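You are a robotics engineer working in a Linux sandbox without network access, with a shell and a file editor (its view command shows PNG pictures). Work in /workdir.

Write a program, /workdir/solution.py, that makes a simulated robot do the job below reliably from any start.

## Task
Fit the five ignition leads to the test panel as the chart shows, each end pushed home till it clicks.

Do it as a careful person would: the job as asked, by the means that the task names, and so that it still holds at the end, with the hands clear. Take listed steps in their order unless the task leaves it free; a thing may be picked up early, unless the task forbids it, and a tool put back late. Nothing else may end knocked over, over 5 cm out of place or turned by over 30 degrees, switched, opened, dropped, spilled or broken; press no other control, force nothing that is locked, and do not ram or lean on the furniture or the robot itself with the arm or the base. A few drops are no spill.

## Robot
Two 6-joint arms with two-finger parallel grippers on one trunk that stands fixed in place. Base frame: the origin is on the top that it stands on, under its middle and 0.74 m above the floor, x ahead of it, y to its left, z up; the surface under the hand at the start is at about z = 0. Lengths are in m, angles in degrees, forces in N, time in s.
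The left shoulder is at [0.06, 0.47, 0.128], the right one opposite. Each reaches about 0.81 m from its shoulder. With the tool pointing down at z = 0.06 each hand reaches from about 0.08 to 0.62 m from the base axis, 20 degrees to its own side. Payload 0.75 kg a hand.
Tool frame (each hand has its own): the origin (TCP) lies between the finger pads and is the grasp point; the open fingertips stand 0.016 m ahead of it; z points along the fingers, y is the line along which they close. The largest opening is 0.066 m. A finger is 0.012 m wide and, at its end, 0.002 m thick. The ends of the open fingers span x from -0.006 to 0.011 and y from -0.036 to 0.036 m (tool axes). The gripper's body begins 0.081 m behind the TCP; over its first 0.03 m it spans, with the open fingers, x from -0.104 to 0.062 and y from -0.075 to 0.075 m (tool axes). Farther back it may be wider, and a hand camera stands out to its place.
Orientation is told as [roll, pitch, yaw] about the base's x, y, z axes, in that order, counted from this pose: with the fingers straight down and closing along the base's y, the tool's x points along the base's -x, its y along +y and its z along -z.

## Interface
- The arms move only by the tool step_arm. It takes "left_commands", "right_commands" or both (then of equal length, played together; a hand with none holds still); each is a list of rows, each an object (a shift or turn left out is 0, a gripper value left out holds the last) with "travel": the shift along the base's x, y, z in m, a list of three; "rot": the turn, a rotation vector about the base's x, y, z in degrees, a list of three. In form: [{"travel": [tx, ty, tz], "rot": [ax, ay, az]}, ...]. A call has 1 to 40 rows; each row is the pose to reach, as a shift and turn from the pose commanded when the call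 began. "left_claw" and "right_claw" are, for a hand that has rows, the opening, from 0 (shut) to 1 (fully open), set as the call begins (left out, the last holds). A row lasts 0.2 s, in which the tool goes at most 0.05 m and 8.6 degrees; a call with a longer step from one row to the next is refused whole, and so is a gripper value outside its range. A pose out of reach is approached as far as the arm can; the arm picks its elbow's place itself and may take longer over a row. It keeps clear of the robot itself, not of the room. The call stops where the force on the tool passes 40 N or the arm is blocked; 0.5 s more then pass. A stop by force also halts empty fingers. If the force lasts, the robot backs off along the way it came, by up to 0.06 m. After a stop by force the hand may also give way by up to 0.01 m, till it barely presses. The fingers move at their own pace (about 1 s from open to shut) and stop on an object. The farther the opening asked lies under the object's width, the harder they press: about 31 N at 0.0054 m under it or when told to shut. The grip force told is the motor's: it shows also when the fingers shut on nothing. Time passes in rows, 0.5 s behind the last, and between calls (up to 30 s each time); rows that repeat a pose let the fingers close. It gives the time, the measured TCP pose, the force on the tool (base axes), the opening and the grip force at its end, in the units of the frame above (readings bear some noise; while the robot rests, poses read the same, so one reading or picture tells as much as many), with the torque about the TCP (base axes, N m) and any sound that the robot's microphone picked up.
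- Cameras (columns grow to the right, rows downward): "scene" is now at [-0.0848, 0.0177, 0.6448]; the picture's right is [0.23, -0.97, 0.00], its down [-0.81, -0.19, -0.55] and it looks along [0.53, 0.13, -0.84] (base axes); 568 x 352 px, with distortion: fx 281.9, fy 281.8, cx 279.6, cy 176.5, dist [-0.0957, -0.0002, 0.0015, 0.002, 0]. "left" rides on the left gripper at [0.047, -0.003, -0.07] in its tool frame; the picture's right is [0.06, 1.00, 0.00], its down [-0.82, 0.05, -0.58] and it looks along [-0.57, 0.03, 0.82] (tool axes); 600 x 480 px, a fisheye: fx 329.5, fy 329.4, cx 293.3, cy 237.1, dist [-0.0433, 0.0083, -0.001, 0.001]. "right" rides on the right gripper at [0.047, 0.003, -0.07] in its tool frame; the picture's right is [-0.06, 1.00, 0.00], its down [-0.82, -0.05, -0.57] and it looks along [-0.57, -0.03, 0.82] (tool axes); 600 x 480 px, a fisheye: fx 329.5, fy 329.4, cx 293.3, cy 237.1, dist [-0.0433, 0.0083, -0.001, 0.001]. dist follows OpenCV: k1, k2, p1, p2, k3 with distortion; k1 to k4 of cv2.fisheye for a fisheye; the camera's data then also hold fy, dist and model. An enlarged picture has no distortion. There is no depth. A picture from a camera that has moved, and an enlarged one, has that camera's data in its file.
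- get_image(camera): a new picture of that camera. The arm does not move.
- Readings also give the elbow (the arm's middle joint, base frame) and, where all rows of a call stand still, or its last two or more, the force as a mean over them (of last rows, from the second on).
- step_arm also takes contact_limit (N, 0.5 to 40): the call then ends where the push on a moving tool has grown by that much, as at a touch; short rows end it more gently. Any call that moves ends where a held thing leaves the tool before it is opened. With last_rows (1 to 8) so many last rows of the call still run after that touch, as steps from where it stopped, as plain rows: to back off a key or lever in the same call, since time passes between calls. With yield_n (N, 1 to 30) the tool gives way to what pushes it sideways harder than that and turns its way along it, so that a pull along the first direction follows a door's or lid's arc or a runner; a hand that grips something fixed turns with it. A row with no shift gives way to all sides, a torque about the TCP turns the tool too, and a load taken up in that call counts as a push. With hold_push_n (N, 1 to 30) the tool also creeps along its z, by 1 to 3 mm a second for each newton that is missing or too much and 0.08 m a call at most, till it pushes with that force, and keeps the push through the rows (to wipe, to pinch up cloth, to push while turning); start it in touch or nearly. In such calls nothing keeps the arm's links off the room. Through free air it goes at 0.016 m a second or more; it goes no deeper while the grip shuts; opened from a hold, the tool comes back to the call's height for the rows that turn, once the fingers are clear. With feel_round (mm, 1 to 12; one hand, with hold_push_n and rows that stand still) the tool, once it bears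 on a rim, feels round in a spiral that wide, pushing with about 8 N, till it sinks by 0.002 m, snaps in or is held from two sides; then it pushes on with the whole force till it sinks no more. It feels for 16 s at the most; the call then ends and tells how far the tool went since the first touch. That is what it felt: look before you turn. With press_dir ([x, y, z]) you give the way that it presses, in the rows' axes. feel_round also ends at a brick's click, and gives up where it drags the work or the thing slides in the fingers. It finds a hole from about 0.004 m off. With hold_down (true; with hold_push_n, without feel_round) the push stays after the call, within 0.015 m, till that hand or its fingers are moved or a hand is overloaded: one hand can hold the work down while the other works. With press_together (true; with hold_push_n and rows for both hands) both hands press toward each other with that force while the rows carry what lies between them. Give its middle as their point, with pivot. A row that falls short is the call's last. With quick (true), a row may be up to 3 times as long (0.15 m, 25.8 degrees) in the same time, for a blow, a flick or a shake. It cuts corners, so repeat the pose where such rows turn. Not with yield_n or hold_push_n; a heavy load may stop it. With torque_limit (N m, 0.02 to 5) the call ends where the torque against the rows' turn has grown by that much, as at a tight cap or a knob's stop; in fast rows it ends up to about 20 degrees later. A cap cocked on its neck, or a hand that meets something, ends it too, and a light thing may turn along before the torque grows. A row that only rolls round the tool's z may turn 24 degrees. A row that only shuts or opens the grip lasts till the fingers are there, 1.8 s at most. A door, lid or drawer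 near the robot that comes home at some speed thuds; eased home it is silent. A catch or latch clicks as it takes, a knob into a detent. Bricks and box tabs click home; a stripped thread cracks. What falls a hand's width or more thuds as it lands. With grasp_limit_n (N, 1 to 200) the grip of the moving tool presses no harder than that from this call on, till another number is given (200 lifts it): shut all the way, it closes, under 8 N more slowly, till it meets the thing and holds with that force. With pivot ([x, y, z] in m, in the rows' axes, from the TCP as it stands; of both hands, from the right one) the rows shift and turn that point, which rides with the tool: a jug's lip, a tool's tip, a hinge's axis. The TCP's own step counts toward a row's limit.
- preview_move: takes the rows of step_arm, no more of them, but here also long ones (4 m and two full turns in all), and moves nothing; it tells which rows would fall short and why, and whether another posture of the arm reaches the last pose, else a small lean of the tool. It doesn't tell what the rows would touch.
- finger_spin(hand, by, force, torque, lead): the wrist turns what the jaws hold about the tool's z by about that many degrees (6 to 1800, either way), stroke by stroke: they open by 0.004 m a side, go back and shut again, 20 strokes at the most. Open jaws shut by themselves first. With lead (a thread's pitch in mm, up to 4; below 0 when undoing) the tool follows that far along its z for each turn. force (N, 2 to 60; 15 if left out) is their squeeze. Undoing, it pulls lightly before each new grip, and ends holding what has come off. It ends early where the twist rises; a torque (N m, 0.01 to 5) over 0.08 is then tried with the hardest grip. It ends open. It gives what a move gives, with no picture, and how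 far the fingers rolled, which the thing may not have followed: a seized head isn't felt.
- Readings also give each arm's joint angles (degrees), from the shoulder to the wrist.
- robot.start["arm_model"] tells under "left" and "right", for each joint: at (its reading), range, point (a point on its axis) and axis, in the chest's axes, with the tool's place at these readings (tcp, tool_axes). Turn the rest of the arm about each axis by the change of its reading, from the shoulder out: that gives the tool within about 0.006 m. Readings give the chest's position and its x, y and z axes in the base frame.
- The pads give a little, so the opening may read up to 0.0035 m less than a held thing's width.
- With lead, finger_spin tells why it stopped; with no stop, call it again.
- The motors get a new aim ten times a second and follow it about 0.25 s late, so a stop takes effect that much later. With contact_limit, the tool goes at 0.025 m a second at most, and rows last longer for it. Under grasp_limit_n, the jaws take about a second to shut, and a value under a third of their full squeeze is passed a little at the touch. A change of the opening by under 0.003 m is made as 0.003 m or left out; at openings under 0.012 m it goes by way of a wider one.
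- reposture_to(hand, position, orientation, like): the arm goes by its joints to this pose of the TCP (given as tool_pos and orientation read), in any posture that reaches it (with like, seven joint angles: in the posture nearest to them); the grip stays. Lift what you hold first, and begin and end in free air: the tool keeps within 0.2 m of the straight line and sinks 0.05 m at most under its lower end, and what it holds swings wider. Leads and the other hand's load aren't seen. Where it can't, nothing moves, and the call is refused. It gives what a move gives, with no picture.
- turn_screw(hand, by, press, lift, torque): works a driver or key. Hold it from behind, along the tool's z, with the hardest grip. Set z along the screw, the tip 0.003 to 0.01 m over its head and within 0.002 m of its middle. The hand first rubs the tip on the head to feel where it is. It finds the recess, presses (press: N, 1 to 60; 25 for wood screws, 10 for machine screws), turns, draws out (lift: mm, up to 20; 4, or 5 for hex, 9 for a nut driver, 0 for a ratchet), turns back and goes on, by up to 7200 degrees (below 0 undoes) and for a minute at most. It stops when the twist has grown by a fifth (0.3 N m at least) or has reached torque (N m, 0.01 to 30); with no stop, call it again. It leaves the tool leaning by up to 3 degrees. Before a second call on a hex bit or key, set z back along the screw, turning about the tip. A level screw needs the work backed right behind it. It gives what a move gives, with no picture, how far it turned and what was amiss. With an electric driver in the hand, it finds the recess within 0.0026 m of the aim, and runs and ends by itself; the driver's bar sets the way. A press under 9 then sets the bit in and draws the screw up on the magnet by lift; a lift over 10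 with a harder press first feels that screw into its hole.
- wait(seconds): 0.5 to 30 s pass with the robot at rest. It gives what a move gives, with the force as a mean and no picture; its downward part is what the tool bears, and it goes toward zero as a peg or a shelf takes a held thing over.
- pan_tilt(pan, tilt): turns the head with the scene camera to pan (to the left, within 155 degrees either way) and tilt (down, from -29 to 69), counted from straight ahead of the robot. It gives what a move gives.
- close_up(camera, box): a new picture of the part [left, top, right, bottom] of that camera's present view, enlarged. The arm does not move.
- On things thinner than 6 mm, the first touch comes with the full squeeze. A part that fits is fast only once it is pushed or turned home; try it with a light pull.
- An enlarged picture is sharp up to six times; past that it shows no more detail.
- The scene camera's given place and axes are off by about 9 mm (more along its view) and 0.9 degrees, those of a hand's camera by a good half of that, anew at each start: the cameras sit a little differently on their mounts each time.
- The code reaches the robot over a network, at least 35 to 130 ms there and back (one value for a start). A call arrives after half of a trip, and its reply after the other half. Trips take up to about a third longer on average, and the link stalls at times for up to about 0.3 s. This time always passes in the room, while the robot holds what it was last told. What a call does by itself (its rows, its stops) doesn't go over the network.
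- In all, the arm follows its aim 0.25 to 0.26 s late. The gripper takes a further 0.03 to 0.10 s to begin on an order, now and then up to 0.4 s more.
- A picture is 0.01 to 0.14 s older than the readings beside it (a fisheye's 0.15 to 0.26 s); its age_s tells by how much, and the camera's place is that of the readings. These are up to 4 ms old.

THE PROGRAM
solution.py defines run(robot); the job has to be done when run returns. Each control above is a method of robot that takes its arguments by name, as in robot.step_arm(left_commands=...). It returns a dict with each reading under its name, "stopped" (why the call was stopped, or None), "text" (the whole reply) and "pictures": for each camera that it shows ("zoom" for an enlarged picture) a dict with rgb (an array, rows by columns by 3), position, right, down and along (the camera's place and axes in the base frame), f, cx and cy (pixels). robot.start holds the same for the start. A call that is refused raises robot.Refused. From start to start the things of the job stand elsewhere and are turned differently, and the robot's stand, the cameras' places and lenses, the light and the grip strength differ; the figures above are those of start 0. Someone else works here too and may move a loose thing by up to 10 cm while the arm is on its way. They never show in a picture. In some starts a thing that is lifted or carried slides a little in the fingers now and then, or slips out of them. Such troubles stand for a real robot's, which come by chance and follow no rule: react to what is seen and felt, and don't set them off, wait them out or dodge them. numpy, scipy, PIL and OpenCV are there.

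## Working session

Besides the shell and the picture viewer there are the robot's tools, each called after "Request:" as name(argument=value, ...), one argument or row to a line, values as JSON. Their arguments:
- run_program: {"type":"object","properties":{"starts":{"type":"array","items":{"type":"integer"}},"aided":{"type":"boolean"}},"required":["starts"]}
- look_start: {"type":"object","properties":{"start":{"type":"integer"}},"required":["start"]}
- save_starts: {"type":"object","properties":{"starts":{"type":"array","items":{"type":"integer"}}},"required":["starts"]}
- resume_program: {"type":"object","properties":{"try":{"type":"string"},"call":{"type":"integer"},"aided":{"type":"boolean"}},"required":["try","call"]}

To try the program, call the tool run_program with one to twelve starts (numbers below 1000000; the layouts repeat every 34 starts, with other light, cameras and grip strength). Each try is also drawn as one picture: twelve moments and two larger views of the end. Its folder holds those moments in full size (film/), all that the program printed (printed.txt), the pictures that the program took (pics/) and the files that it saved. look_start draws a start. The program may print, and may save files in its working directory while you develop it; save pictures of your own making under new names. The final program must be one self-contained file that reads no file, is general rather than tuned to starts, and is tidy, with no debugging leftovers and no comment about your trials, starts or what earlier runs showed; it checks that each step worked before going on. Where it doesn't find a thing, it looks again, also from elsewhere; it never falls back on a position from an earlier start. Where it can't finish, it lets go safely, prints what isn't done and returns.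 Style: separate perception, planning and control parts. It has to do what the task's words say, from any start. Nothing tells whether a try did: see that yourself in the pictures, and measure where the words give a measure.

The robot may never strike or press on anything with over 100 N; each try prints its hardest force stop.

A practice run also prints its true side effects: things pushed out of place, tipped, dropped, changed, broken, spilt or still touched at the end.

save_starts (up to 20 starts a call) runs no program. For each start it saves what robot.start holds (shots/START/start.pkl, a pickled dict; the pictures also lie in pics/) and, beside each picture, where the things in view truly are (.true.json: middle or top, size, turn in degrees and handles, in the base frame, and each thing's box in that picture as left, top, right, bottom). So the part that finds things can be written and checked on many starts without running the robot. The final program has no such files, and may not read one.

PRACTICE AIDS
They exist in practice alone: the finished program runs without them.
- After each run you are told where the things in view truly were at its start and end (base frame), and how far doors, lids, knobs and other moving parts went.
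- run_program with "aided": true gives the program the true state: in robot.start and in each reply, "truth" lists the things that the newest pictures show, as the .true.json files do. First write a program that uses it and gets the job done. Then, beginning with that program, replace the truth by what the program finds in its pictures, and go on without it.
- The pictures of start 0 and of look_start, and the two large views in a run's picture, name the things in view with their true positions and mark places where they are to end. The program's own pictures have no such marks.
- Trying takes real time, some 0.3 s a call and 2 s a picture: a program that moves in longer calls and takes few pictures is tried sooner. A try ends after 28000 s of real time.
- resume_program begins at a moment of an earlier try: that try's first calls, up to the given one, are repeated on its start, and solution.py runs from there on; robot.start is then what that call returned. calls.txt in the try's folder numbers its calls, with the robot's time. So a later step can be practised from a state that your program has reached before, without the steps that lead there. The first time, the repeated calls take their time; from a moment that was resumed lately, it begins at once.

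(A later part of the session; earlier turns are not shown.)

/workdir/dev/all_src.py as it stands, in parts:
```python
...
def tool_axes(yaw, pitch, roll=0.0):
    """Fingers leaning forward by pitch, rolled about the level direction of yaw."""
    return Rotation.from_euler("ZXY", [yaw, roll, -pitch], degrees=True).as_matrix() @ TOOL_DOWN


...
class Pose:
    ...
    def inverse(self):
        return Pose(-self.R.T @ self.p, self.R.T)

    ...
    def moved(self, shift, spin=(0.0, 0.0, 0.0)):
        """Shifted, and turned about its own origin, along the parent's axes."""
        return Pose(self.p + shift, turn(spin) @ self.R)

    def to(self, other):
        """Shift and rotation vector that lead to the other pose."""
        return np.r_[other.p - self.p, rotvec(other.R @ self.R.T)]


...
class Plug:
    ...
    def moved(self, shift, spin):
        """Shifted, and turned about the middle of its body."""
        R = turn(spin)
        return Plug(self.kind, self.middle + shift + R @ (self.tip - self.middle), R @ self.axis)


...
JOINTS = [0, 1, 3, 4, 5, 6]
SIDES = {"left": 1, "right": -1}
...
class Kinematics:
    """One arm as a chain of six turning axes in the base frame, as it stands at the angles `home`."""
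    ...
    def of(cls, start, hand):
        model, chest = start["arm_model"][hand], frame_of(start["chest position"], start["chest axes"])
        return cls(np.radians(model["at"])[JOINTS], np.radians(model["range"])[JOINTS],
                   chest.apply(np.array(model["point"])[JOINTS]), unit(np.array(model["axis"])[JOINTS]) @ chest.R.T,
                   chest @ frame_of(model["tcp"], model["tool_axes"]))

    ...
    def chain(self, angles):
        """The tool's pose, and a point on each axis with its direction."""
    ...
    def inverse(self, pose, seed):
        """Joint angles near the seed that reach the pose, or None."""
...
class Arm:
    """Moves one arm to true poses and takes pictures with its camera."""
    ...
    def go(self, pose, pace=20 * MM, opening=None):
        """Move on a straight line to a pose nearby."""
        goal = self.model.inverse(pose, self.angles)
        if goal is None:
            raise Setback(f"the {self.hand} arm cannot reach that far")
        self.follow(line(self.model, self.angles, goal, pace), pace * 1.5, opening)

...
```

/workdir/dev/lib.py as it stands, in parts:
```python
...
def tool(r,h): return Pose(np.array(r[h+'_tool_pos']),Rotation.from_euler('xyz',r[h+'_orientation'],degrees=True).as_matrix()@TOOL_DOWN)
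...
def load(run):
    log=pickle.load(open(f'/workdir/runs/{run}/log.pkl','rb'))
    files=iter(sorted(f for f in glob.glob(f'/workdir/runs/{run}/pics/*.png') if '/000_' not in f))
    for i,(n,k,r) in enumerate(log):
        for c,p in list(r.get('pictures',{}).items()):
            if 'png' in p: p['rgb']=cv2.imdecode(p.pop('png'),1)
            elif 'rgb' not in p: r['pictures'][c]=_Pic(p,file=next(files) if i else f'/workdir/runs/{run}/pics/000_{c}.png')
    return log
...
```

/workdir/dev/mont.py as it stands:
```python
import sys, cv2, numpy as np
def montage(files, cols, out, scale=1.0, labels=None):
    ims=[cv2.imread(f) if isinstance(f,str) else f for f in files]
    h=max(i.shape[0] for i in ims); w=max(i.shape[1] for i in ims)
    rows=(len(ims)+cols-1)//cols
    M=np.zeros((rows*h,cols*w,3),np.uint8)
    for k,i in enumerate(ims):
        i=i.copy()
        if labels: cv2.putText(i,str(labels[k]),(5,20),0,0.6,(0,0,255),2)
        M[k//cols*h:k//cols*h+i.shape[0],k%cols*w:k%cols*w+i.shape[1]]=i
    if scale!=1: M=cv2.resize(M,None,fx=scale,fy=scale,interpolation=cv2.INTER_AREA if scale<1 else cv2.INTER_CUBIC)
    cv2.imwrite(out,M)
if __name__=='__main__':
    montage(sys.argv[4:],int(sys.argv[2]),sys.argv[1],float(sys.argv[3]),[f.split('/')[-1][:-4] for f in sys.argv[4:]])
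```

```bash
cd /workdir && ls runs | tail -8; ls runs/014_start4; grep -v "    fit" runs/014_start4/notes.txt | cut -c1-190 | head -150; cat dev/lib.py dev/logproxy.py dev/build.sh dev/last.py
```

```text
010_start5
010_start6
011_start0
012_start0
013_start0
014_start0
014_start16
014_start4
calls.txt
film
film.png
log.pkl
notes.txt
pics
printed.txt
solution.py
[5] panel [382.4 -77.6   0. ] 0.3798 10
[6] left mount [-0.3 -4.1  7.8]
[9]   sighted 7 [-2.8  1.2 -0.5] [-0.   0.1  0. ]
[11]   sighted 10 [ 0.5 -0.  -0. ] [0. 0. 0.]
[13]   sighted 7 [-0.5  0.1 -0. ] [-0.  0.  0.]
[15]   sighted 9 [ 0.4  0.  -0.5] [ 0.  0. -0.]
[17]   sighted 10 [-0.   0.2 -0.7] [-0.   0.  -0.1]
[20] right mount [-7.  -8.9  4.1]
[22]   sighted 10 [  5.2 -10.5  -5.9] [ 0.   0.  -0.1]
[24]   sighted 7 [ 0.1  0.6 -0. ] [-0.1  0.1  0. ]
[26]   sighted 5 [0.5 0.  1.8] [-0.4 -0.1  0.4]
[28]   sighted 9 [0.7 0.1 0.1] [-0.   0.   0.1]
[30]   sighted 6 [-0.2  0.6  0.3] [-0.   0.1  0. ]
[33] survey 10 plugs [3, 2, 3, 5, 2]
[33] left boot 2 [-52.3 299.7   8.5] 23
[35]   lying [-5.7 -3.1  1.1] -1 [286.5 203.3   9.6]
[35]   grip 26 0 0.044 0.027 0.0
[37]   down [-0.7  0.6  0.8] [-0.7  0.3  7.6]
[38]   shut 0.0156 [-0.7 -0.1  1.1]
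[40]   held 0.0156 [-0.2  0.2  0.8] [-0.1  0.  -0.2]
[42]   sighted 3 [-0.3  0.1  0.2] [-0.2  0.1  0.1]
[44]   held 0.0156 [-0.1  0.1  0.1] [-0.  -0.1 -0.1]
[44]   fit 2 0 0.0 0 0
[48]    set [-23.9  -0.8   0.4] [ 0.3 -0.2] [-2.9  6.6  0.8] 
[49]    enter [-17.7  -0.1  -0.2] [-0.1 -0.1] [-2.9  4.8  0.7] 
[50]    press 7 [-13.6  -0.5  -0.7] [0.2 0.5] [-7.8  7.1  2.6] 
[51]    press 13 [-12.8  -1.   -2.4] [ 0.7 -0.7] [-13.8   8.8   4.7] 
[52]    press 19 [-5.  -0.9 -2.8] [ 1.4 -1.2] [-19.1  10.6   3.9] 
[53]    press 24 [-4.5 -1.3 -3.8] [ 2.4 -2.5] [-25.1  10.    5.9] 
[54]    press 28 [-0.7 -1.2 -3.7] [ 3.1 -3. ] [-29.8  11.9   0.5] 
[55]    ease [-0.1 -1.1 -1.9] [ 1.5 -2.8] [-11.6  -6.8  -2.9] snap
[56]    open [8.2 4.2 0.5] [-4.3 -8.4 -0.8]
[57]    off [28.6 21.7  1. ] [ 0.6  0.  -4.1]
[62] survey 9 plugs [3, 2, 5, 2, 6]
[62]   free end margin 25.5
[62] left orange blue [-86.2 346.1   7.5] 59
[64]   lying [-5.5 -5.8  6.5] 1 [274.6 238.9  14. ]
[64]   grip 26 0 0.031 0.025 1.15
[66]   down [0.2 0.1 0.7] [-0.7 -0.9  6. ]
[67]   shut 0.0127 [ 0.6  0.2 -0.2]
[69]   held 0.0127 [0.1 0.3 0. ] [-0.3 -0.5 -0.6]
[71]   no sighting ['coil']
[73]   held 0.0127 [ 0.   0.2 -0. ] [-0.2  0.  -0.3]
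[73]   fit blue 10 0.04 0 0
[78]    set [-16.1  -1.5   2.4] [-0.   0.1] [-2.4 10.  -0.1] snap
[79]    enter [-13.1  -1.3   0.9] [0.2 0.2] [-5.  11.8  0.3] 
[80]    press 7 [-13.3  -1.3  -0.1] [0.9 0.4] [-8.1 10.8  3.3] 
[81]    ease [-13.1  -1.1  -0.1] [0.9 0.2] [-6.5  7.4  0.3] 
[85]   held 0.0127 [-0.1 -0.2 -0.2] [ 0.2 -0.2  0.4]
[85]   fit blue 10 0.04 0 0
[89]    set [-16.   -0.7  -0.2] [-0.1 -0.2] [-0.7 -0.5 -2.2] 
[90]    enter [-11.6  -0.2   0.1] [0.1 0.2] [-5.2 10.4 -0.8] 
[91]    press 7 [-9.7 -0.2  0.2] [1.1 0.3] [-8.2 11.6  2.9] 
[92]    press 13 [-2.4  0.   0. ] [ 1.8 -0.3] [-12.8  14.5   2.1] 
[93]    press 19 [ 0.  -0.4 -0.9] [ 2.9 -1.5] [-18.9  15.9   4.6] snap
[94]    ease [ 0.2 -0.5 -0.6] [ 2.1 -2.6] [-9.4 -5.   2.7] snap
[95]    open [9.5 4.2 1.1] [-7.1 -3.5 -1.6]
[96]    off [ 28.6  13.2 -13.1] [  6.  -15.7 -17. ]
[98] SETBACK the left arm was stopped: stopped in row 3 (left hand): the force on the tool passed its limit at 52 N (the readings are from after the stop); the commanded pose is now the meas
[103] survey 8 plugs [3, 2, 5, 2]
[103] right orange green [ -23.6 -287.     7.5] -36
[105]   lying [-3.5  1.9  2.7] 0 [ 335.3 -347.1   10.2]
[105]   grip 26 0 0.031 0.025 0.0
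[107]   down [-0.   0.3  0.4] [-2.  -1.1  8.9]
[108]   shut 0.0135 [0.8 2.2 0.2]
[110]   held 0.0135 [-0.5 -0.1  0.5] [ 0.  -0.2  0. ]
[112]   no sighting None
[114]   held 0.0135 [ 0.1 -0.1 -0.2] [0.1 0.1 0.2]
[114]   fit green 0 0.0 0 0
[119]    set [-16.8  -0.7  -2.5] [0.1 0.1] [ 2.6  5.  -0.7] 
[120]    enter [-12.    0.3   0.7] [-0.1  0.1] [-5.3 -6.2 -0.4] 
[121]    press 7 [-11.6   0.3  -0.1] [0.5 0.1] [-9.1 -8.3  1.9] 
[122]    ease [-11.4   0.3  -0.2] [0.3 0.1] [-5.3 -0.6  3.7] 
[126]   held 0.0135 [ 0.  -0.1 -0.1] [ 0.  -0.1  0.1]
[126]   fit green 0 0.0 0 0
[131]    set [-15.1   1.2  -1.2] [-0.1  0.2] [ 2.7  5.9 -2.1] 
[132]    enter [-11.7  -0.5   0.4] [ 0.2 -0.1] [-3.3 -4.9 -0.7] 
[133]    press 7 [-5.7 -0.1  0.3] [0.5 0. ] [-7.7 -7.6  0.5] 
[134]    press 13 [-2.6  0.4  0.1] [1.2 0.6] [-13.5  -9.4   4. ] 
[135]    press 19 [ 0.6  1.3 -0.4] [1.8 1.1] [-19.6 -10.1   4.8] snap
[136]    ease [ 0.6  0.6 -0.2] [1.5 2. ] [-7.7  3.1 -0.9] snap
[137]    open [ 8.8 -3.4  1.6] [-2.7  4.8 -0.5]
[138]    off [ 21.5 -13.    2.2] [ 0.5  1.6 -4. ]
[143] survey 7 plugs [3, 2, 5, 4]
[143]   free end margin 26.9
[143] right boot 4 [ -92.9 -243.2    8.5] -54
[145]   lying [-2.9  2.8  2.9] 1 [ 265.1 -287.1   11.4]
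[145]   grip 26 0 0.044 0.027 0.01
[147]   down [-0.3 -0.5 -1.2] [-0.6 -0.5  5.9]
[148]   shut 0.0146 [ 0.2 -0.2 -1.3]
[150]   held 0.0144 [-0.4  0.  -1.4] [-0.  -0.2 -0. ]
[152]   no sighting None
[154]   held 0.0144 [-0.  -0.2  0.1] [ 0.1 -0.1  0.2]
[154]   fit 4 0 0.0 0 0
[159]    set [-24.1   1.2  -0. ] [0.  0.2] [-2.2 -3.6 -0.1] snap
[160]    enter [-18.2  -0.4  -0.7] [ 0.  -0.1] [-3.2 -8.6 -0.4] 
[161]    press 7 [-14.    0.1  -0.4] [ 0.5 -0.6] [ -7.4 -10.6   2. ] 
[162]    press 13 [-12.7   0.5  -0.9] [1.2 0. ] [-13.4 -13.    4.1] 
[163]    press 19 [-4.5  1.7 -1.7] [2.1 0.9] [-18.1 -14.    3.9] 
[164]    press 24 [ 1.4  2.7 -2.2] [2.6 2.1] [-23.  -12.3   4.1] snap
[165]    ease [ 1.2  2.4 -2. ] [2.1 3.6] [-9.2  9.4  0.9] snap
[166]    open [ 9.  -3.6  0.2] [-2.5 14.3 -1.3]
[167]    off [ 29.  -18.2  -3.4] [ 0.9  8.2 -6.4]
[172] survey 6 plugs [3, 2, 5]
[172] right grey coil [ -95.1 -119.1    7.5] -12
[174]   lying [-2.6  0.9  2. ] -1 [ 259.1 -190.8    9.5]
[174]   grip 26 0 0.031 0.025 0.0
[178]   down [-0.1  0.3  0.1] [-1.1 -0.3  7.5]
[179]   shut 0.0135 [-0.4  0.8  0.4]
[181]   held 0.0135 [ 0.3 -0.   0.4] [-0.   0.5 -0. ]
[183]   no sighting None
[185]   held 0.0135 [-0.  -0.1 -0.1] [ 0.1 -0.1  0.1]
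[185]   fit coil 0 0.0 0 0
[189]    set [-15.8   0.1  -0.4] [0.1 0.3] [ 1.6  2.8 -0.9] snap
[190]    enter [-11.9   0.6   0.3] [-0.   0.2] [-4.9 -6.   1.8] 
[191]    press 7 [-11.9   0.6  -0.2] [0.4 0.1] [-9.5 -6.8  4.5] 
[192]    ease [-11.8   0.5  -0.3] [0.4 0.2] [-5.1 -2.3  2.2] 
[196]   held 0.0135 [-0.1 -0.1 -0.1] [ 0.1 -0.3  0.2]
[196]   fit coil 0 0.0 0 0
[200]    set [-15.6  -0.6  -0.4] [-0.2 -0.1] [-3.4 -5.   0.4] 
[201]    enter [-12.3   0.7  -0.2] [ 0.2 -0.2] [-5.2 -5.   2.7] 
[202]    press 7 [-12.4   0.8  -0.6] [0.6 0.1] [-9.4 -6.4  4.7] 
[203]    ease [-12.2   0.7  -0.6] [0.6 0.2] [-5.  -1.6  2.8] 
[207]   held 0.0135 [-0.  -0.1 -0.2] [ 0.1 -0.3  0.2]
[207]   fit coil 0 0.0 0 1.3
[210]    set [-16.5  -0.    1.7] [0.1 0. ] [-1.8 -4.1  0.5] 
[211]    enter [-12.    0.9   0.8] [ 0.1 -0.1] [-7.2 -5.6 -0.7] 
[212]    press 7 [-11.7   0.7   0.1] [ 0.5 -0.1] [-9.3 -6.9  2.9] 
[213]    ease [-11.9   0.6  -0.2] [ 0.4 -0.1] [-5.2 -1.7  3.3] 
[217]   held 0.0135 [-0.  -0.  -0.1] [ 0.  -0.2  0. ]
[217]   fit coil 0 0.0 0 -1.3
[221]    set [-16.6  -0.5  -1.5] [0.2 0. ] [ 1.5  2.3 -1. ] 
[222]    enter [-12.5   0.7  -0.5] [0.1 0.1] [-9.1 -9.5  4.7] 
[223]    press 7 [-12.3   0.7  -0.6] [0.3 0. ] [-9.3 -6.9  4.2] 
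[224]    ease [-12.2   0.5  -0.6] [ 0.3 -0. ] [-5.2 -1.9  2.9] 
[228]   held 0.0135 [-0.  -0.  -0.1] [ 0.  -0.2  0. ]
[228]   fit coil 0 0.0 1.3 0
[233]    set [-16.4  -1.3  -1.2] [ 0.2 -0.1] [1.7 1.7 0. ] 
[234]    enter [-13.3   2.8  -0.2] [0.3 0.1] [-6.7 -7.4  0.8] 
[235]    press 7 [-13.    4.6  -1.3] [0.5 0.4] [-9.7 -7.6  1.5] 
[236]    ease [-13.    4.8  -1.3] [0.5 0.5] [-5.1 -1.8  0.2] 
[240]   held 0.0135 [-0.   0.  -0.1] [-0.  -0.1 -0. ]
[240]   fit coil 0 0.0 -1.3 0
[245]    set [-15.5  -1.1   0.2] [-0.  -0.1] [-2.3 -3.7 -0.9] 
[246]    enter [-11.9  -0.5  -0.5] [-0.  -0.1] [-5.9 -5.9  1.4] 
[247]    press 7 [-11.9   0.5  -0.5] [0.2 0.4] [-9.  -6.5  4. ] 
[248]    ease [-11.9   0.5  -0.5] [0.2 0.4] [-5.1 -1.1  2.8] 
[250] SETBACK the plug does not go home
[257] survey 5 plugs [2, 3]
[257] right grey coil [-180.7 -399.5    7.5] 90
import sys,pickle,glob,os,json
sys.path.insert(0,'/workdir/dev')
exec(compile(''.join(open(f).read() for f in sorted(glob.glob('/workdir/src/[a-y]*.py'))),'/workdir/dev/all_src.py','exec'))
open('/workdir/dev/all_src.py','w').write(''.join(open(f).read() for f in sorted(glob.glob('/workdir/src/[a-y]*.py'))))
from mont import montage
np.set_printoptions(precision=2,suppress=True,linewidth=200)
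def tool(r,h): return Pose(np.array(r[h+'_tool_pos']),Rotation.from_euler('xyz',r[h+'_orientation'],degrees=True).as_matrix()@TOOL_DOWN)
def dots(im,px,col=(0,255,0),r=0.9):
    for q in np.asarray(px).reshape(-1,2):
        if np.all(np.abs(q)<5000): cv2.circle(im,tuple(int(a) for a in q*16),int(r*16),col,-1,cv2.LINE_AA,4)
class _Pic(dict):
    def __missing__(s,k):
        if k=='rgb': return np.ascontiguousarray(cv2.imread(s['file'])[:,:,::-1])
        raise KeyError(k)
def load(run):
    log=pickle.load(open(f'/workdir/runs/{run}/log.pkl','rb'))
    files=iter(sorted(f for f in glob.glob(f'/workdir/runs/{run}/pics/*.png') if '/000_' not in f))
    for i,(n,k,r) in enumerate(log):
        for c,p in list(r.get('pictures',{}).items()):
            if 'png' in p: p['rgb']=cv2.imdecode(p.pop('png'),1)
            elif 'rgb' not in p: r['pictures'][c]=_Pic(p,file=next(files) if i else f'/workdir/runs/{run}/pics/000_{c}.png')
    return log
class End(BaseException): pass
class Replay:
    class Refused(Exception): pass
    def __init__(s,run,stop=None): s.log=load(run); s.start=s.log[0][2]; s.i=0; s.stop=stop or len(s.log)-1
    def __getattr__(s,name):
        def f(**k):
            if s.i>=s.stop: raise End()
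            s.i+=1; n,kk,r=s.log[s.i]
            if n!=name: print('DIVERGED at',s.i,n,name); raise End()
            return r
        return f
def show_plug(view,hidden,*plugs):
    im=view.rgb[:,:,::-1].copy()
    for p,c in zip(plugs,((0,0,255),(0,255,0),(255,255,0))):
        if p is not None: dots(im,view.project(Silhouette(view,p,hidden).points),c,0.7)
    return im
def view_of(r): return View(list(r['pictures'].values())[0])


import pickle as _pickle, traceback as _tb, time as _time
np.set_printoptions(precision=1,suppress=True,linewidth=200)
class _Proxy:
    def __init__(s,robot):
        s._r=robot; s.Refused=robot.Refused; s.start=robot.start; s.log=[('start',{},s._pack(robot.start))]; s.inside=0
    def _pack(s,r):
        r=dict(r); r['pictures']={c:{k:v for k,v in p.items() if k!='rgb'} for c,p in r.get('pictures',{}).items()}
        return r
    def __getattr__(s,name):
        def f(**k):
            t=_time.time(); r=getattr(s._r,name)(**k); s.inside+=_time.time()-t; s.log.append((name,k,s._pack(r)))
            if len(s.log)%40==0: _pickle.dump(s.log,open('log.pkl','wb'))
            return r
        return f
_run=run
_P=None
_LINES=open('notes.txt','w',buffering=1)
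def note(*words):
    print('[%d]'%(len(_P.log)-1),*[round(w,4) if isinstance(w,float) else w for w in words],file=_LINES)
def run(robot):
    global _P
    _P=_Proxy(robot); t=_time.time()
    try: _run(_P)
    except Exception:
        print(_tb.format_exc()[-700:]); note(_tb.format_exc())
    finally:
        _pickle.dump(_P.log,open('log.pkl','wb')); print('real %.0f s, in calls %.0f s, cpu %.0f s'%(_time.time()-t,_P.inside,_time.process_time()))
#!/bin/bash
cd /workdir
for f in src/[a-y]*.py; do cat $f; done > solution.py
for f in "$@"; do cat dev/$f.py >> solution.py; done
python -m py_compile solution.py && wc -l solution.py
import sys; sys.path.insert(0,'/workdir/dev')
from lib import *
run=sys.argv[1]; log=load(run)
idx=[int(a) for a in sys.argv[2].split(',')] if len(sys.argv)>2 else None
P=[(i,r) for i,(n,k,r) in enumerate(log) if r.get('pictures')]
P=[p for p in P if p[0] in idx] if idx and idx[0]>=0 else P[(idx[0] if idx else -6):]
montage([view_of(r).rgb[:,:,::-1].copy() for i,r in P],int(sys.argv[3]) if len(sys.argv)>3 else 3,'view/m1.png',float(sys.argv[4]) if len(sys.argv)>4 else 0.8,[i for i,r in P])
```

```bash
cd /workdir && cat dev/s1.py; python - <<'E'
import sys; sys.path.insert(0,'dev')
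from lib import *
log=load('014_start4')
for i in (48,49,52,55): print(i,log[i][0],{k:v for k,v in log[i][1].items() if 'commands' not in k},'\n',log[i][2]['text'][:1500],'\n')
print(log[52][2].keys())
E
grep -v "    fit" runs/014_start4/notes.txt | cut -c1-170 | sed -n '151,200p'
```

```text
import sys; sys.path.insert(0,'/workdir/dev')
from lib import *
log=load(sys.argv[1]); S=log[0][2]; h=sys.argv[2]; K=Kinematics.of(S,h)
a,b=int(sys.argv[3]),int(sys.argv[4])
cmd=None; rows=[]
for i in range(a,b):
    n,k,r=log[i]
    if n!='step_arm': continue
    T=tool(r,h); q=K.inverse(T,np.radians(r[h+'_joint angles'])[JOINTS])
    row=k[h+'_commands'][-1]
    cmd=T.moved([0,0,0.008]) if cmd is None else cmd.moved(row['travel'],np.radians(row['rot']))
    u=K.inverse(cmd,q); _,P,A=K.chain(q); J=np.c_[np.cross(A,T.p-P),A].T
    w=np.r_[r.get(h+'_mean force',r[h+'_wrist_force']),r[h+'_ft_torque']]
    rows.append((u-q,J.T@w)); print(i,'lag',np.degrees(u-q),'tau',J.T@w,'w',w)
L=np.array([r[0] for r in rows]); Tq=np.array([r[1] for r in rows])
for j in range(6):
    p=np.polyfit(L[:,j],Tq[:,j],1); print(j,'K %.0f'%-p[0],'rms %.2f'%np.std(np.polyval(p,L[:,j])-Tq[:,j]))
48 step_arm {} 
 clock: 82.1
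left_tool_pos: [0.3367, 0.091, 0.0746]
left_orientation: [-0.5, -25.6, 0.6]
left_wrist_force: [-2.9, 6.6, 0.8]
left_ft_torque: [-0.1, -0.08, -0.08]
left_opening: 0.0156
left_finger_force: 33.0
left_joint angles: [63.3, 19.5, 0.0, 97.5, -28.3, 54.1, 78.7]
left_elbow: [0.1301, 0.3298, 0.3911]
right_tool_pos: [0.237, -0.4747, 0.3347]
right_orientation: [0.2, 2.4, 0.6]
right_wrist_force: [0.3, 0.4, -3.1]
right_ft_torque: [-0.04, -0.11, -0.01]
right_opening: 0.0659
right_finger_force: 0.1
right_joint angles: [-1.6, -28.7, 0.0, 96.3, 0.1, 114.9, -2.2]
right_elbow: [-0.032, -0.4671, 0.42]
left joints allow a turn about the tool's z of: [250.0, -90.0]
chest position: [0.0, 0.0001, 0.1278]
chest axes: [[1.0, 0.0, 0.0], [0.0, 1.0, 0.0], [0.0, 0.0, 1.0]]
head pan, tilt: [0.1, 60.1] 

49 step_arm {} 
 clock: 83.3
left_tool_pos: [0.3428, 0.0915, 0.0737]
left_orientation: [-0.3, -26.0, 0.6]
left_wrist_force: [-2.9, 4.8, 0.7]
left_ft_torque: [0.08, 0.07, 0.07]
left_opening: 0.0156
left_finger_force: 32.7
left_joint angles: [62.7, 20.0, 0.0, 97.0, -28.7, 53.9, 78.4]
left_elbow: [0.1331, 0.329, 0.39]
right_tool_pos: [0.237, -0.4747, 0.3347]
right_orientation: [0.2, 2.4, 0.6]
right_wrist_force: [-0.6, 0.7, -2.9]
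right_ft_torque: [-0.03, -0.13, -0.06]
right_opening: 0.0659
right_finger_force: 0.2
right_joint angles: [-1.6, -28.7, 0.0, 96.3, 0.1, 114.9, -2.2]
right_elbow: [-0.032, -0.4671, 0.42]
left joints allow a turn about the tool's z of: [250.0, -90.0]
chest position: [0.0, 0.0001, 0.1278]
chest axes: [[1.0, 0.0, 0.0], [0.0, 1.0, 0.0], [0.0, 0.0, 1.0]]
head pan, tilt: [0.1, 60.1] 

52 step_arm {'hold_push_n': 19, 'press_dir': [0.9999780291077943, 0.006628823552580125, 0.0], 'yield_n': 2} 
 clock: 91.3
left_tool_pos: [0.3558, 0.0915, 0.0722]
left_orientation: [-0.3, -24.5, -0.5]
left_wrist_force: [-18.2, 4.7, 6.6]
left_mean force: [-19.09, 10.61, 3.86]
left_ft_torque: [0.27, -0.02, 0.4]
left_opening: 0.0156
left_finger_force: 32.8
left_joint angles: [60.5, 21.1, 0.0, 95.0, -26.2, 53.8, 73.7]
left_elbow: [0.141, 0.3281, 0.3862]
right_tool_pos: [0.2369, -0.4747, 0.3347]
right_orientation: [0.2, 2.4, 0.6]
right_wrist_force: [0.7, 0.5, -3.2]
right_mean force: [0.44, 0.21, -3.29]
right_ft_torque: [-0.06, -0.16, -0.03]
right_opening: 0.0659
right_finger_force: 0.0
right_joint angles: [-1.6, -28.7, 0.0, 96.3, 0.1, 114.9, -2.2]
right_elbow: [-0.032, -0.4671, 0.42]
left joints allow a turn about the tool's z of: [240.0, -100.0]
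chest position: [0.0, 0.0001, 0.1278]
chest axes: [[1.0, 0.0, 0.0001], [0.0, 1.0, 0.0], [-0.0001, 0.0, 1.0]]
head pan, tilt: [0.1, 60.1] 

55 step_arm {'hold_push_n': 1, 'press_dir': [0.9999780291077943, 0.006628823552580125, 0.0], 'yield_n': 1} 
 clock: 99.2
left_tool_pos: [0.3607, 0.0928, 0.0732]
left_orientation: [-2.2, -24.4, -1.3]
left_wrist_force: [-9.6, -6.5, 3.3]
left_mean force: [-11.61, -6.77, -2.93]
left_ft_torque: [0.09, 0.12, 0.37]
left_opening: 0.0156
left_finger_force: 33.1
left_joint angles: [59.3, 20.2, 0.0, 96.4, -25.1, 50.8, 71.3]
left_elbow: [0.1411, 0.3331, 0.3891]
right_tool_pos: [0.2369, -0.4747, 0.3347]
right_orientation: [0.2, 2.4, 0.6]
right_wrist_force: [0.3, 0.4, -3.2]
right_mean force: [0.42, 0.34, -3.22]
right_ft_torque: [-0.07, -0.18, -0.03]
right_opening: 0.0659
right_finger_force: 0.1
right_joint angles: [-1.6, -28.7, 0.0, 96.3, 0.1, 114.9, -2.2]
right_elbow: [-0.032, -0.4671, 0.42]
left joints allow a turn about the tool's z of: [240.0, -100.0]
chest position: [0.0, 0.0001, 0.1278]
chest axes: [[1.0, 0.0, 0.0001], [0.0, 1.0, 0.0], [-0.0001, 0.0, 1.0]]
head pan, tilt: [0.1, 60.1]
heard: snap 

dict_keys(['stopped', 'text', 'clock', 'left_tool_pos', 'left_orientation', 'left_wrist_force', 'left_mean force', 'left_ft_torque', 'left_opening', 'left_finger_force', 'left_joint angles', 'left_elbow', 'right_tool_pos', 'right_orientation', 'right_wrist_force', 'right_mean force', 'right_ft_torque', 'right_opening', 'right_finger_force', 'right_joint angles', 'right_elbow', "left joints allow a turn about the tool's z of", 'chest position', 'chest axes', 'head pan, tilt', 'truth', 'pictures'])
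[260] SETBACK the plug is not where it was seen
[265] survey 6 plugs [3, 2, 22]
[265] right grey coil [-138.3 -417.8    7.5] 68
[267]   lying [1.5 0.9 3.4] -3 [ 238.3 -520.5   10.9]
[267]   grip 26 10 0.031 0.025 0.66
[269]   down [-0.3  0.   0.6] [-3.  -1.  14.6]
[270]   shut 0.0135 [ 1.6 -1.2 -0.2]
[272]   held 0.0135 [-0.  -0.   0.5] [ 0.2 -0.2  0.3]
[275]   no sighting None
[277]   held 0.0135 [ 0.   0.1 -0. ] [-0.1 -0.1 -0.2]
[277]   fit coil 0 0.0 0 0
[282]    set [-16.5  -2.4  -1.3] [ 0.1 -0.5] [2.1 3.9 0. ] thud
[283]    enter [-13.2   1.8   0.4] [ 0.  -0.1] [-6.9 -7.2  2.8] 
[284]    press 7 [-12.9   1.8  -0.3] [0.4 0.1] [-9.1 -6.5  2.8] 
[285]    ease [-12.7   1.5  -0.2] [ 0.3 -0.1] [-5.2 -1.7  3.3] 
[289]   held 0.0135 [-0.  -0.2 -0.1] [ 0.1 -0.2  0.3]
[289]   fit coil 0 0.0 0 0
[294]    set [-15.7  -2.4  -0.8] [-0.2  0. ] [ 0.8  2.2 -0.2] 
[295]    enter [-12.4   1.2   0.1] [ 0.3 -0.4] [-7.4 -8.6  2.5] 
[296]    press 7 [-12.4   1.2  -0.5] [ 0.6 -0. ] [-9.4 -6.9  4.4] 
[297]    ease [-12.6   1.2  -0.5] [0.8 0. ] [-5.  -1.8  2.8] 
[301]   held 0.0135 [-0.1 -0.1 -0.2] [ 0.1 -0.4  0.1]
[301]   fit coil 0 0.0 0 1.3
[305]    set [-16.2   0.3   1.5] [0.  0.3] [-3.6 -4.5 -0.6] 
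[306]    enter [-11.8  -0.1   0.7] [0.2 0.1] [-3.4 -4.9 -1.4] 
[307]    press 7 [-9.2  0.3  0.2] [0.8 0.2] [-8.8 -6.5  2.2] 
[308]    press 13 [-3.6  0.5  0.3] [1.1 0.4] [-14.2  -8.3   4.3] 
[309]    press 19 [ 0.6  0.8 -0.1] [1.9 1.2] [-19.8  -8.7   4. ] snap
[310]    ease [0.6 0.5 0.1] [1.2 1.5] [-6.4  4.2 -1.4] snap
[311]    open [ 0.3 -0.4 -0.9] [0.2 0.8 0.7]
[312]    off [ 16.9 -10.4   3.1] [ 0.7 -0.1 -3.7]
[316] survey 5 plugs [3, 2, 6]
[316]   free end margin 25.1
[316] no grip [(array([ 393.8, -204. ,    7.5]), -27.28266305973073)]
[318] survey 5 plugs [3, 2]
```

```bash
cd /workdir && cat > dev/s2.py <<'E'
import sys; sys.path.insert(0,'/workdir/dev')
from lib import *
def track(run,h):
    log=load(run); S=log[0][2]; K=Kinematics.of(S,h); cmd=None; out=[]; seg=0; qp=None
    for i,(n,k,r) in enumerate(log):
        if i and (n!='step_arm' or h+'_commands' not in k): continue
        T=tool(r,h); q=K.inverse(T,np.radians(r[h+'_joint angles'])[JOINTS])
        if i==0: cmd=T; qp=q; continue
        if 'hold_push_n' in k or r['stopped']: break
        row=k[h+'_commands'][-1]; cmd=cmd.moved(row['travel'],np.radians(row['rot']))
        u=K.inverse(cmd,q); _,P,A=K.chain(q); J=np.c_[np.cross(A,T.p-P),A].T
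        w=np.r_[r[h+'_wrist_force'],r[h+'_ft_torque']]
        out.append((i,q,q-qp,u-q,J.T@w,cmd.to(T))); qp=q
    return out
if __name__=='__main__':
    for i,q,dq,lag,tau,d in track(sys.argv[1],sys.argv[2]): print(i,'q',np.round(np.degrees(q)).astype(int),'dq',np.sign(np.round(np.degrees(dq),1)).astype(int),'lag',np.degrees(lag),'tau',tau)
E
python dev/s2.py 014_start4 left; python dev/s2.py 014_start4 right
```

```text
1 q [ -4 -30  97   1 113  -4] dq [-1 -1  1  1  1 -1] lag [ 0.7  -0.69  0.3  -0.78 -0.55  0.35] tau [ 0.13  0.54  0.79  0.06 -0.25  0.02]
7 q [ 73  19  79 -32  74  72] dq [ 1  1 -1 -1 -1  1] lag [-0.02  0.41 -1.11 -0.02  0.09  0.31] tau [-0.68  0.14  2.13  0.34  1.71 -0.01]
8 q [ 74  23  75 -34  69  72] dq [ 1  1 -1 -1 -1  1] lag [-0.01  0.68 -1.74  0.    0.7   0.06] tau [-1.01  0.13  1.53  0.11  1.29  0.03]
10 q [ 72  13  91 -35  61  90] dq [-1 -1  1 -1 -1  1] lag [-0.54 -1.13 -0.33  0.53  0.08 -0.32] tau [ 0.82  0.33 -1.92 -0.17 -1.43  0.  ]
12 q [ 66  21  81 -24  51  48] dq [-1  1 -1  1 -1 -1] lag [-0.13  0.48 -1.38 -0.13  0.38  0.14] tau [-0.13  0.02  1.75  0.15  1.34 -0.01]
14 q [ 65  12 104 -44  31 107] dq [-1 -1  1 -1 -1  1] lag [-0.39 -1.08 -0.4   1.35 -0.12 -1.24] tau [ 0.47  0.38 -1.94 -0.17 -1.04  0.05]
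16 q [ 70  27  73 -36  76  88] dq [ 1  1 -1  1  1 -1] lag [ 0.05  0.52 -1.56  0.45  0.67  0.02] tau [-1.07 -0.1   1.92  0.15  1.61 -0.01]
18 q [ 17 -28  98  -4 109  20] dq [-1 -1  1  1  1 -1] lag [ 0.28  0.   -0.42 -0.38  0.09  0.06] tau [ 0.1   0.59  0.84  0.1  -0.17  0.05]
19 q [ -5 -29  96   1 113  -3] dq [-1 -1 -1  1  1 -1] lag [ 0.66 -0.5   0.13 -0.76 -0.17  0.33] tau [ 0.04  0.35  0.46  0.   -0.22  0.02]
34 q [ 62   6 121 -32  56 104] dq [ 1  1  1 -1 -1  1] lag [-0.55  0.85 -0.25  0.57 -0.43 -0.33] tau [-0.01 -0.79 -0.41 -0.06  0.26  0.03]
36 q [ 65   8 123 -33  52 109] dq [ 1  1  1 -1 -1  1] lag [-0.11  0.96 -0.34  0.72 -0.29 -0.23] tau [-0.05 -0.82 -0.56 -0.13  0.19  0.01]
37 q [ 65  11 124 -35  49 112] dq [ 1  1  1 -1 -1  1] lag [-0.21  1.29 -0.31  0.56 -0.81 -0.4 ] tau [ 0.01 -2.41 -1.36 -0.28  0.4   0.07]
38 q [ 65  11 124 -35  49 112] dq [ 1  0  0 -1 -1 -1] lag [-0.31  1.34 -0.34  0.77 -0.69 -0.35] tau [-0.28 -2.3  -1.39 -0.39  0.43  0.05]
39 q [ 65   7 121 -32  55 107] dq [-1 -1 -1  1  1 -1] lag [-0.37 -0.38 -1.16  0.72 -0.18 -0.4 ] tau [-0.16  1.62  1.23  0.24 -0.16 -0.02]
41 q [ 68  14  98 -27  61  80] dq [ 1  1 -1  1  1 -1] lag [-0.08  0.73 -0.47  0.11  0.4   0.4 ] tau [-0.03 -0.89 -0.64 -0.12  0.07  0.02]
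43 q [ 66  18 100 -29  54  83] dq [-1  1  1 -1 -1  1] lag [-0.18  0.77 -0.58  0.07  0.39  0.21] tau [ 0.19 -0.97 -1.08 -0.11 -0.24  0.03]
45 q [ 65  19  99 -29  54  82] dq [-1  1 -1  1  0 -1] lag [-0.3   0.56 -1.24  0.27  0.2  -0.41] tau [-0.37  0.17  1.96  0.21  1.22 -0.02]
46 q [ 64  19  99 -29  54  80] dq [-1  1 -1 -1 -1 -1] lag [-0.37  0.71 -1.54  0.46  0.24 -0.7 ] tau [-0.47  0.68  2.23  0.33  1.28  0.04]
47 q [ 64  19  98 -29  54  80] dq [-1  1 -1 -1 -1 -1] lag [-0.42  0.74 -1.73  0.89  0.34 -0.92] tau [-0.52  0.61  2.01  0.17  1.22 -0.02]
48 q [ 63  19  97 -28  54  79] dq [-1  1 -1  1  1 -1] lag [-0.28  0.74 -1.5   0.36  0.6  -0.26] tau [-0.65 -0.11  1.91  0.08  1.24 -0.03]
49 q [ 63  20  97 -29  54  78] dq [-1  1 -1 -1 -1 -1] lag [-0.29  0.67 -1.47  0.19  0.21 -0.25] tau [-0.33  0.08  1.65  0.26  1.15  0.03]
2 q [ -5 -30  96   1 113  -4] dq [-1 -1  1  1  1 -1] lag [ 1.5  -0.74  1.14 -1.26 -1.07  0.86] tau [ 0.11  0.5   0.83  0.12 -0.14  0.03]
21 q [ 72  11  95 -35  62  75] dq [ 1  1 -1 -1 -1  1] lag [-0.01  1.06 -1.38 -0.05  0.25  0.15] tau [-0.37  0.36  1.71  0.38  1.13  0.01]
23 q [ 69   3 105 -37  58  87] dq [-1 -1  1 -1 -1  1] lag [-0.26 -0.46  0.01 -0.06 -0.22  0.39] tau [ 0.85 -0.02 -1.75 -0.15 -1.08 -0.  ]
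25 q [ 63  11  99 -27  45  46] dq [-1  1 -1  1 -1 -1] lag [ 0.16  1.25 -1.72 -0.84  0.63  0.9 ] tau [-0.61  0.27  1.58 -0.01  1.06 -0.03]
27 q [ 61   4 115 -44  29 102] dq [-1 -1  1 -1 -1  1] lag [-0.22 -0.09 -0.54  0.23 -0.05 -0.1 ] tau [ 0.77  0.87 -1.37 -0.   -0.9   0.06]
29 q [ 67  18  90 -38  70  87] dq [ 1  1 -1  1  1 -1] lag [ 0.06  1.16 -1.5   0.06  0.66  0.35] tau [-0.8   0.57  1.93  0.3   1.04  0.02]
31 q [ -2 -29  96   0 115  -2] dq [-1 -1  1  1  1 -1] lag [ 1.09 -0.88  1.09 -0.94 -0.91  0.56] tau [ 0.06  0.56  1.    0.07 -0.11  0.06]
99 q [ -2 -29  96   0 115  -2] dq [ 0  0 -1  0  0  0] lag [ 1.09 -0.83  1.14 -0.95 -0.91  0.56] tau [-0.01 -0.13 -0.29 -0.02 -0.01  0.01]
104 q [ 38  -1 132 -34  51  95] dq [ 1  1  1 -1 -1  1] lag [ 0.12  0.72  0.19 -0.58 -0.19  1.  ] tau [ 0.05 -0.6  -0.27 -0.    0.28  0.01]
106 q [ 41  -1 134 -36  48 100] dq [ 1  1  1 -1 -1  1] lag [ 0.55  1.17 -0.11 -0.64  0.06  0.9 ] tau [-0.11 -0.56 -0.73 -0.15  0.03  0.06]
107 q [ 41   3 135 -38  45 104] dq [ 1  1  1 -1 -1  1] lag [ 0.43  1.4   0.04 -0.81 -0.35  1.33] tau [-0.12 -2.2  -0.87 -0.26  0.73  0.01]
108 q [ 41   3 135 -39  45 104] dq [ 1  1  0 -1 -1  1] lag [ 0.21  1.29  0.06 -0.36 -0.01  1.04] tau [ 0.32 -2.15 -1.54 -0.23  0.22  0.01]
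109 q [ 41  -2 133 -34  51  98] dq [-1 -1 -1  1  1 -1] lag [ 0.16 -0.07 -0.87 -0.25  0.26  0.66] tau [-0.21  1.1   1.06  0.11 -0.09 -0.04]
111 q [ 65  13  98 -27  63  74] dq [ 1  1 -1  1  1 -1] lag [ 0.59  0.78 -0.33 -1.    0.39  1.21] tau [-0.06 -0.83 -0.79 -0.13 -0.05  0.01]
113 q [ 64  17 101 -29  57  77] dq [-1  1  1 -1 -1  1] lag [ 0.37  0.54 -0.15 -0.86  0.17  1.14] tau [ 0.21 -1.11 -0.92 -0.11 -0.06  0.02]
115 q [ 63  18  99 -29  56  75] dq [-1  1 -1  1 -1 -1] lag [ 0.22  0.41 -0.83 -0.65  0.2   0.82] tau [-0.1   0.59  1.93  0.32  1.1   0.  ]
116 q [ 61  18  99 -29  56  74] dq [-1  1 -1  1 -1 -1] lag [ 0.36  0.57 -1.04 -0.65  0.41  0.75] tau [-0.7   0.29  1.92  0.11  1.3  -0.02]
117 q [ 61  19  98 -29  56  74] dq [-1  1 -1  1  1 -1] lag [ 0.24  0.51 -1.13 -0.58  0.78  0.54] tau [-0.64  0.8   2.21  0.17  1.06 -0.02]
118 q [ 61  19  98 -29  56  73] dq [-1  1 -1  1  1 -1] lag [ 0.2   0.42 -0.8  -0.64  0.33  0.64] tau [-0.43  0.16  1.91  0.19  1.12 -0.03]
119 q [ 61  19  98 -29  56  73] dq [ 0  0  1 -1 -1  1] lag [ 0.18 -0.78 -0.23 -0.87  0.33  0.83] tau [ 0.45  0.07 -1.53 -0.09 -1.01  0.04]
120 q [ 60  19  98 -29  56  73] dq [-1  1 -1  1  1 -1] lag [-0.11  0.54 -1.36 -0.45  0.67  0.27] tau [0.09 0.44 2.49 0.5  1.33 0.03]
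```

```bash
cd /workdir && cat > dev/s3.py <<'E'
import sys; sys.path.insert(0,'/workdir/dev')
from lib import *
run,h,a,b=sys.argv[1],sys.argv[2],int(sys.argv[3]),int(sys.argv[4])
log=load(run); K=Kinematics.of(log[0][2],h); cmd=None
for i in range(a,b):
    n,k,r=log[i]
    if n not in('step_arm','wait') or (n=='step_arm' and h+'_commands' not in k): continue
    T=tool(r,h); q=K.inverse(T,np.radians(r[h+'_joint angles'])[JOINTS])
    if cmd is None: cmd=T; u=qp=up=q; continue
    if n=='step_arm':
        row=k[h+'_commands'][-1]; cmd=cmd.moved(row['travel'],np.radians(row['rot'])); u=K.inverse(cmd,q)
    print(i,len(k.get(h+'_commands',[])),'du',np.degrees(u-up),'dq',np.degrees(q-qp),'lag',np.degrees(u-q),'F',r[h+'_wrist_force'], np.array(r[h+'_joint angles'])[JOINTS]-np.degrees(q))
    qp,up=q,u
E
python dev/s3.py 014_start4 left 41 50; python dev/s3.py 014_start4 right 111 121;  python dev/s3.py 014_start4 right 182 191
```

```text
43 4 du [-1.91  4.14  2.94 -2.5  -6.52  2.81] dq [-1.79  4.14  2.95 -2.43 -6.46  2.95] lag [-0.12 -0.   -0.01 -0.08 -0.06 -0.15] F [0.4, -1.6, 2.2] [0.01 0.04 0.03 0.05 0.04 0.01]
45 3 du [-1.18  0.81 -2.18  0.61 -0.2  -2.01] dq [-1.05  1.01 -1.53  0.39  0.02 -1.38] lag [-0.25 -0.21 -0.67  0.14 -0.27 -0.78] F [-3.0, 5.8, 0.4] [-0.04  0.03  0.06 -0.04 -0.07  0.08]
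46 2 du [-0.99  0.27 -0.53  0.09 -0.33 -1.37] dq [-0.91  0.12 -0.23 -0.11 -0.35 -1.07] lag [-0.33 -0.05 -0.96  0.35 -0.24 -1.08] F [-2.9, 5.5, -0.6] [-0.03  0.01  0.19 -0.13 -0.12  0.15]
47 2 du [-0.69  0.52 -0.88  0.33 -0.04 -1.  ] dq [-0.63  0.5  -0.7  -0.11 -0.12 -0.76] lag [-0.38 -0.02 -1.15  0.79 -0.16 -1.31] F [-2.4, 5.0, -0.4] [ 0.    0.01  0.09 -0.02 -0.1   0.02]
48 2 du [-0.18  0.1  -0.3   0.44  0.43 -0.36] dq [-0.32  0.09 -0.54  0.96  0.17 -1.02] lag [-0.24 -0.02 -0.91  0.27  0.1  -0.66] F [-2.9, 6.6, 0.8] [ 0.02  0.02  0.03 -0.08 -0.07  0.04]
49 3 du [-0.58  0.46 -0.48 -0.64 -0.53 -0.22] dq [-0.57  0.53 -0.52 -0.47 -0.13 -0.23] lag [-0.25 -0.09 -0.87  0.1  -0.29 -0.65] F [-2.9, 4.8, 0.7] [-0.01 -0.01  0.04 -0.01 -0.14 -0.03]
113 4 du [-1.67  4.25  2.49 -2.39 -6.56  2.78] dq [-1.45  4.52  2.22 -2.57 -6.25  2.95] lag [-0.22 -0.27  0.26  0.18 -0.31 -0.17] F [-0.1, 0.9, 2.7] [ 0.04  0.1  -0.04 -0.04 -0.01  0.11]
115 3 du [-1.21  0.6  -1.86  0.63 -0.62 -1.96] dq [-1.05  0.71 -1.17  0.36 -0.67 -1.61] lag [-0.38 -0.38 -0.43  0.45 -0.26 -0.52] F [-3.2, -4.3, -0.5] [-0.   -0.01  0.03 -0.   -0.04  0.02]
116 2 du [-1.    0.42 -0.65  0.14 -0.02 -1.07] dq [-1.14  0.24 -0.42  0.12 -0.25 -0.99] lag [-0.24 -0.2  -0.66  0.47 -0.04 -0.61] F [-2.5, -5.4, 0.3] [ 0.03  0.04 -0.04  0.08 -0.09 -0.09]
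117 2 du [-0.46  0.58 -0.86  0.16  0.58 -0.79] dq [-0.34  0.64 -0.76  0.1   0.19 -0.6 ] lag [-0.36 -0.26 -0.76  0.53  0.35 -0.8 ] F [-2.5, -5.6, -1.4] [-0.03  0.1  -0.08 -0.02  0.01 -0.09]
118 2 du [-0.23  0.03 -0.23  0.1  -0.14 -0.34] dq [-0.19  0.11 -0.56  0.16  0.31 -0.44] lag [-0.4  -0.34 -0.43  0.47 -0.1  -0.71] F [-3.2, -5.7, 0.1] [-0.03  0.09 -0.02  0.02 -0.1  -0.05]
119 2 du [-0.04 -1.19  1.22 -0.3  -0.61  0.36] dq [-0.02  0.01  0.66 -0.09 -0.61  0.2 ] lag [-0.42 -1.54  0.13  0.26 -0.1  -0.55] F [2.6, 5.0, -0.7] [-0.01  0.08 -0.08  0.01 -0.09 -0.05]
120 5 du [-0.72  1.51 -2.01  0.48  0.63 -1.23] dq [-0.43  0.18 -0.87  0.06  0.27 -0.68] lag [-0.71 -0.21 -1.01  0.68  0.26 -1.09] F [-5.3, -6.2, -0.4] [ 0.02 -0.   -0.    0.05 -0.05 -0.07]
184 4 du [-1.91  4.78  3.11 -2.91 -7.94  2.81] dq [-1.91  4.71  3.05 -2.53 -8.02  2.41] lag [-0.    0.07  0.06 -0.38  0.09  0.4 ] F [-0.1, 1.7, 2.9] [ 0.05  0.07 -0.06 -0.02 -0.06  0.12]
186 3 du [-1.4   1.05 -2.19  0.   -0.24 -1.65] dq [-1.34  1.4  -1.61 -0.24  0.07 -1.03] lag [-0.07 -0.28 -0.52 -0.14 -0.23 -0.22] F [-3.3, -4.1, 0.2] [-0.01 -0.03  0.05  0.02 -0.13  0.06]
187 2 du [-0.99  0.25 -0.55  0.82 -0.46 -1.43] dq [-1.    0.06 -0.22  0.54 -0.99 -1.39] lag [-0.06 -0.08 -0.85  0.15  0.3  -0.26] F [-2.4, -4.0, 0.7] [-0.02  0.11 -0.03 -0.01 -0.05 -0.05]
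188 2 du [-0.64  0.64 -0.98  0.13  0.81 -0.82] dq [-0.61  0.79 -1.19  0.18  0.89 -0.65] lag [-0.09 -0.23 -0.64  0.11  0.22 -0.43] F [-2.6, -4.3, -1.0] [-0.01  0.12 -0.04 -0.09 -0.04  0.09]
189 2 du [-0.16 -0.9   0.97 -0.01 -0.89 -0.33] dq [-0.2   0.03  0.    0.1  -0.46 -0.77] lag [-0.05 -1.16  0.33 -0.01 -0.21  0.01] F [1.6, 2.8, -0.9] [-0.01  0.09 -0.04  0.01 -0.08  0.07]
190 4 du [-0.72  1.32 -1.6   0.15 -0.16 -0.47] dq [-0.53  0.17 -0.35  0.18 -0.45 -0.38] lag [-0.24 -0.02 -0.92 -0.04  0.08 -0.08] F [-4.9, -6.0, 1.8] [ 0.02  0.02  0.01  0.03 -0.03 -0.05]
```

```bash
cd /workdir && cat > dev/e10.py <<'E'

def run(robot):
    arms={h:Arm(robot,h) for h in SIDES}
    for a in arms.values():
        a.go(Pose(np.array([0.24,0.14*a.side,0.16]),tool_axes(0,26)))
    def both(d,n=1,rot=(0,0,0)):
        rows=[{"travel":[v*(k+1)/n for v in d],"rot":[v*(k+1)/n for v in rot]} for k in range(n)]
        robot.step_arm(left_commands=rows+rows[-1:],right_commands=rows+rows[-1:])
    for d,n in (((0.001,0,0),20),((-0.001,0,0),16),((0,0,0.001),12),((0,0,-0.001),16),((0,0.001,0),8),((0,-0.001,0),8)):
        for _ in range(n): both(d)
        robot.wait(seconds=3)
    for _ in range(3): both((0.006,0,0),1)
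    for _ in range(3): both((-0.006,0,0),1)
    for _ in range(3): both((0.006,0,0),6)
    for _ in range(3): both((-0.006,0,0),6)
E
dev/build.sh e10 logproxy
```

```text
1673 solution.py
```

Request:
run_program(
  starts=[4],
)

```text
start 4: the program ran to its end; ended at 129 s after 100 calls; force stops 0; side effects: none; picture: runs/015_start4/film.png
truly, at the start (base frame, m): orange plug lead middle [0.175, 0.183, 0.004]; orange tower plug middle [0.279, 0.245, 0.013], turned -70.0 degrees; spark plug boot middle [0.296, 0.211, 0.009], turned -68.0 degrees; orange plug lead middle [0.288, 0.27, 0.003]; orange tower plug middle [0.41, 0.281, 0.008], turned -94.0 degrees; spark plug boot middle [0.407, 0.241, 0.009], turned -95.0 degrees; orange plug lead middle [0.283, 0.463, 0.003]; orange tower plug middle [0.405, 0.452, 0.008], turned -105.0 degrees; spark plug boot middle [0.394, 0.412, 0.009], turned -105.0 degrees; orange plug lead middle [0.226, -0.292, 0.003]; orange tower plug middle [0.336, -0.347, 0.008], turned -126.0 degrees; spark plug boot middle [0.311, -0.381, 0.009], turned -126.0 degrees; grey coil lead middle [0.141, -0.18, 0.003]; grey tower plug middle [0.262, -0.189, 0.008], turned -104.0 degrees; grey tower plug middle [0.251, -0.229, 0.008], turned -104.0 degrees
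truly, at the end (base frame, m): orange plug lead middle [0.175, 0.183, 0.004]; orange tower plug middle [0.279, 0.245, 0.013], turned -70.0 degrees; spark plug boot middle [0.296, 0.211, 0.009], turned -68.0 degrees; orange plug lead middle [0.288, 0.27, 0.003]; orange tower plug middle [0.41, 0.281, 0.008], turned -94.0 degrees; spark plug boot middle [0.407, 0.241, 0.009], turned -95.0 degrees; orange plug lead middle [0.283, 0.463, 0.003]; orange tower plug middle [0.405, 0.452, 0.008], turned -105.0 degrees; spark plug boot middle [0.394, 0.412, 0.009], turned -105.0 degrees; orange plug lead middle [0.226, -0.292, 0.003]; orange tower plug middle [0.336, -0.347, 0.008], turned -126.0 degrees; spark plug boot middle [0.311, -0.381, 0.009], turned -126.0 degrees; grey coil lead middle [0.141, -0.18, 0.003]; grey tower plug middle [0.262, -0.189, 0.008], turned -104.0 degrees; grey tower plug middle [0.251, -0.229, 0.008], turned -104.0 degrees
real 93 s, in calls 93 s, cpu 1 s
```

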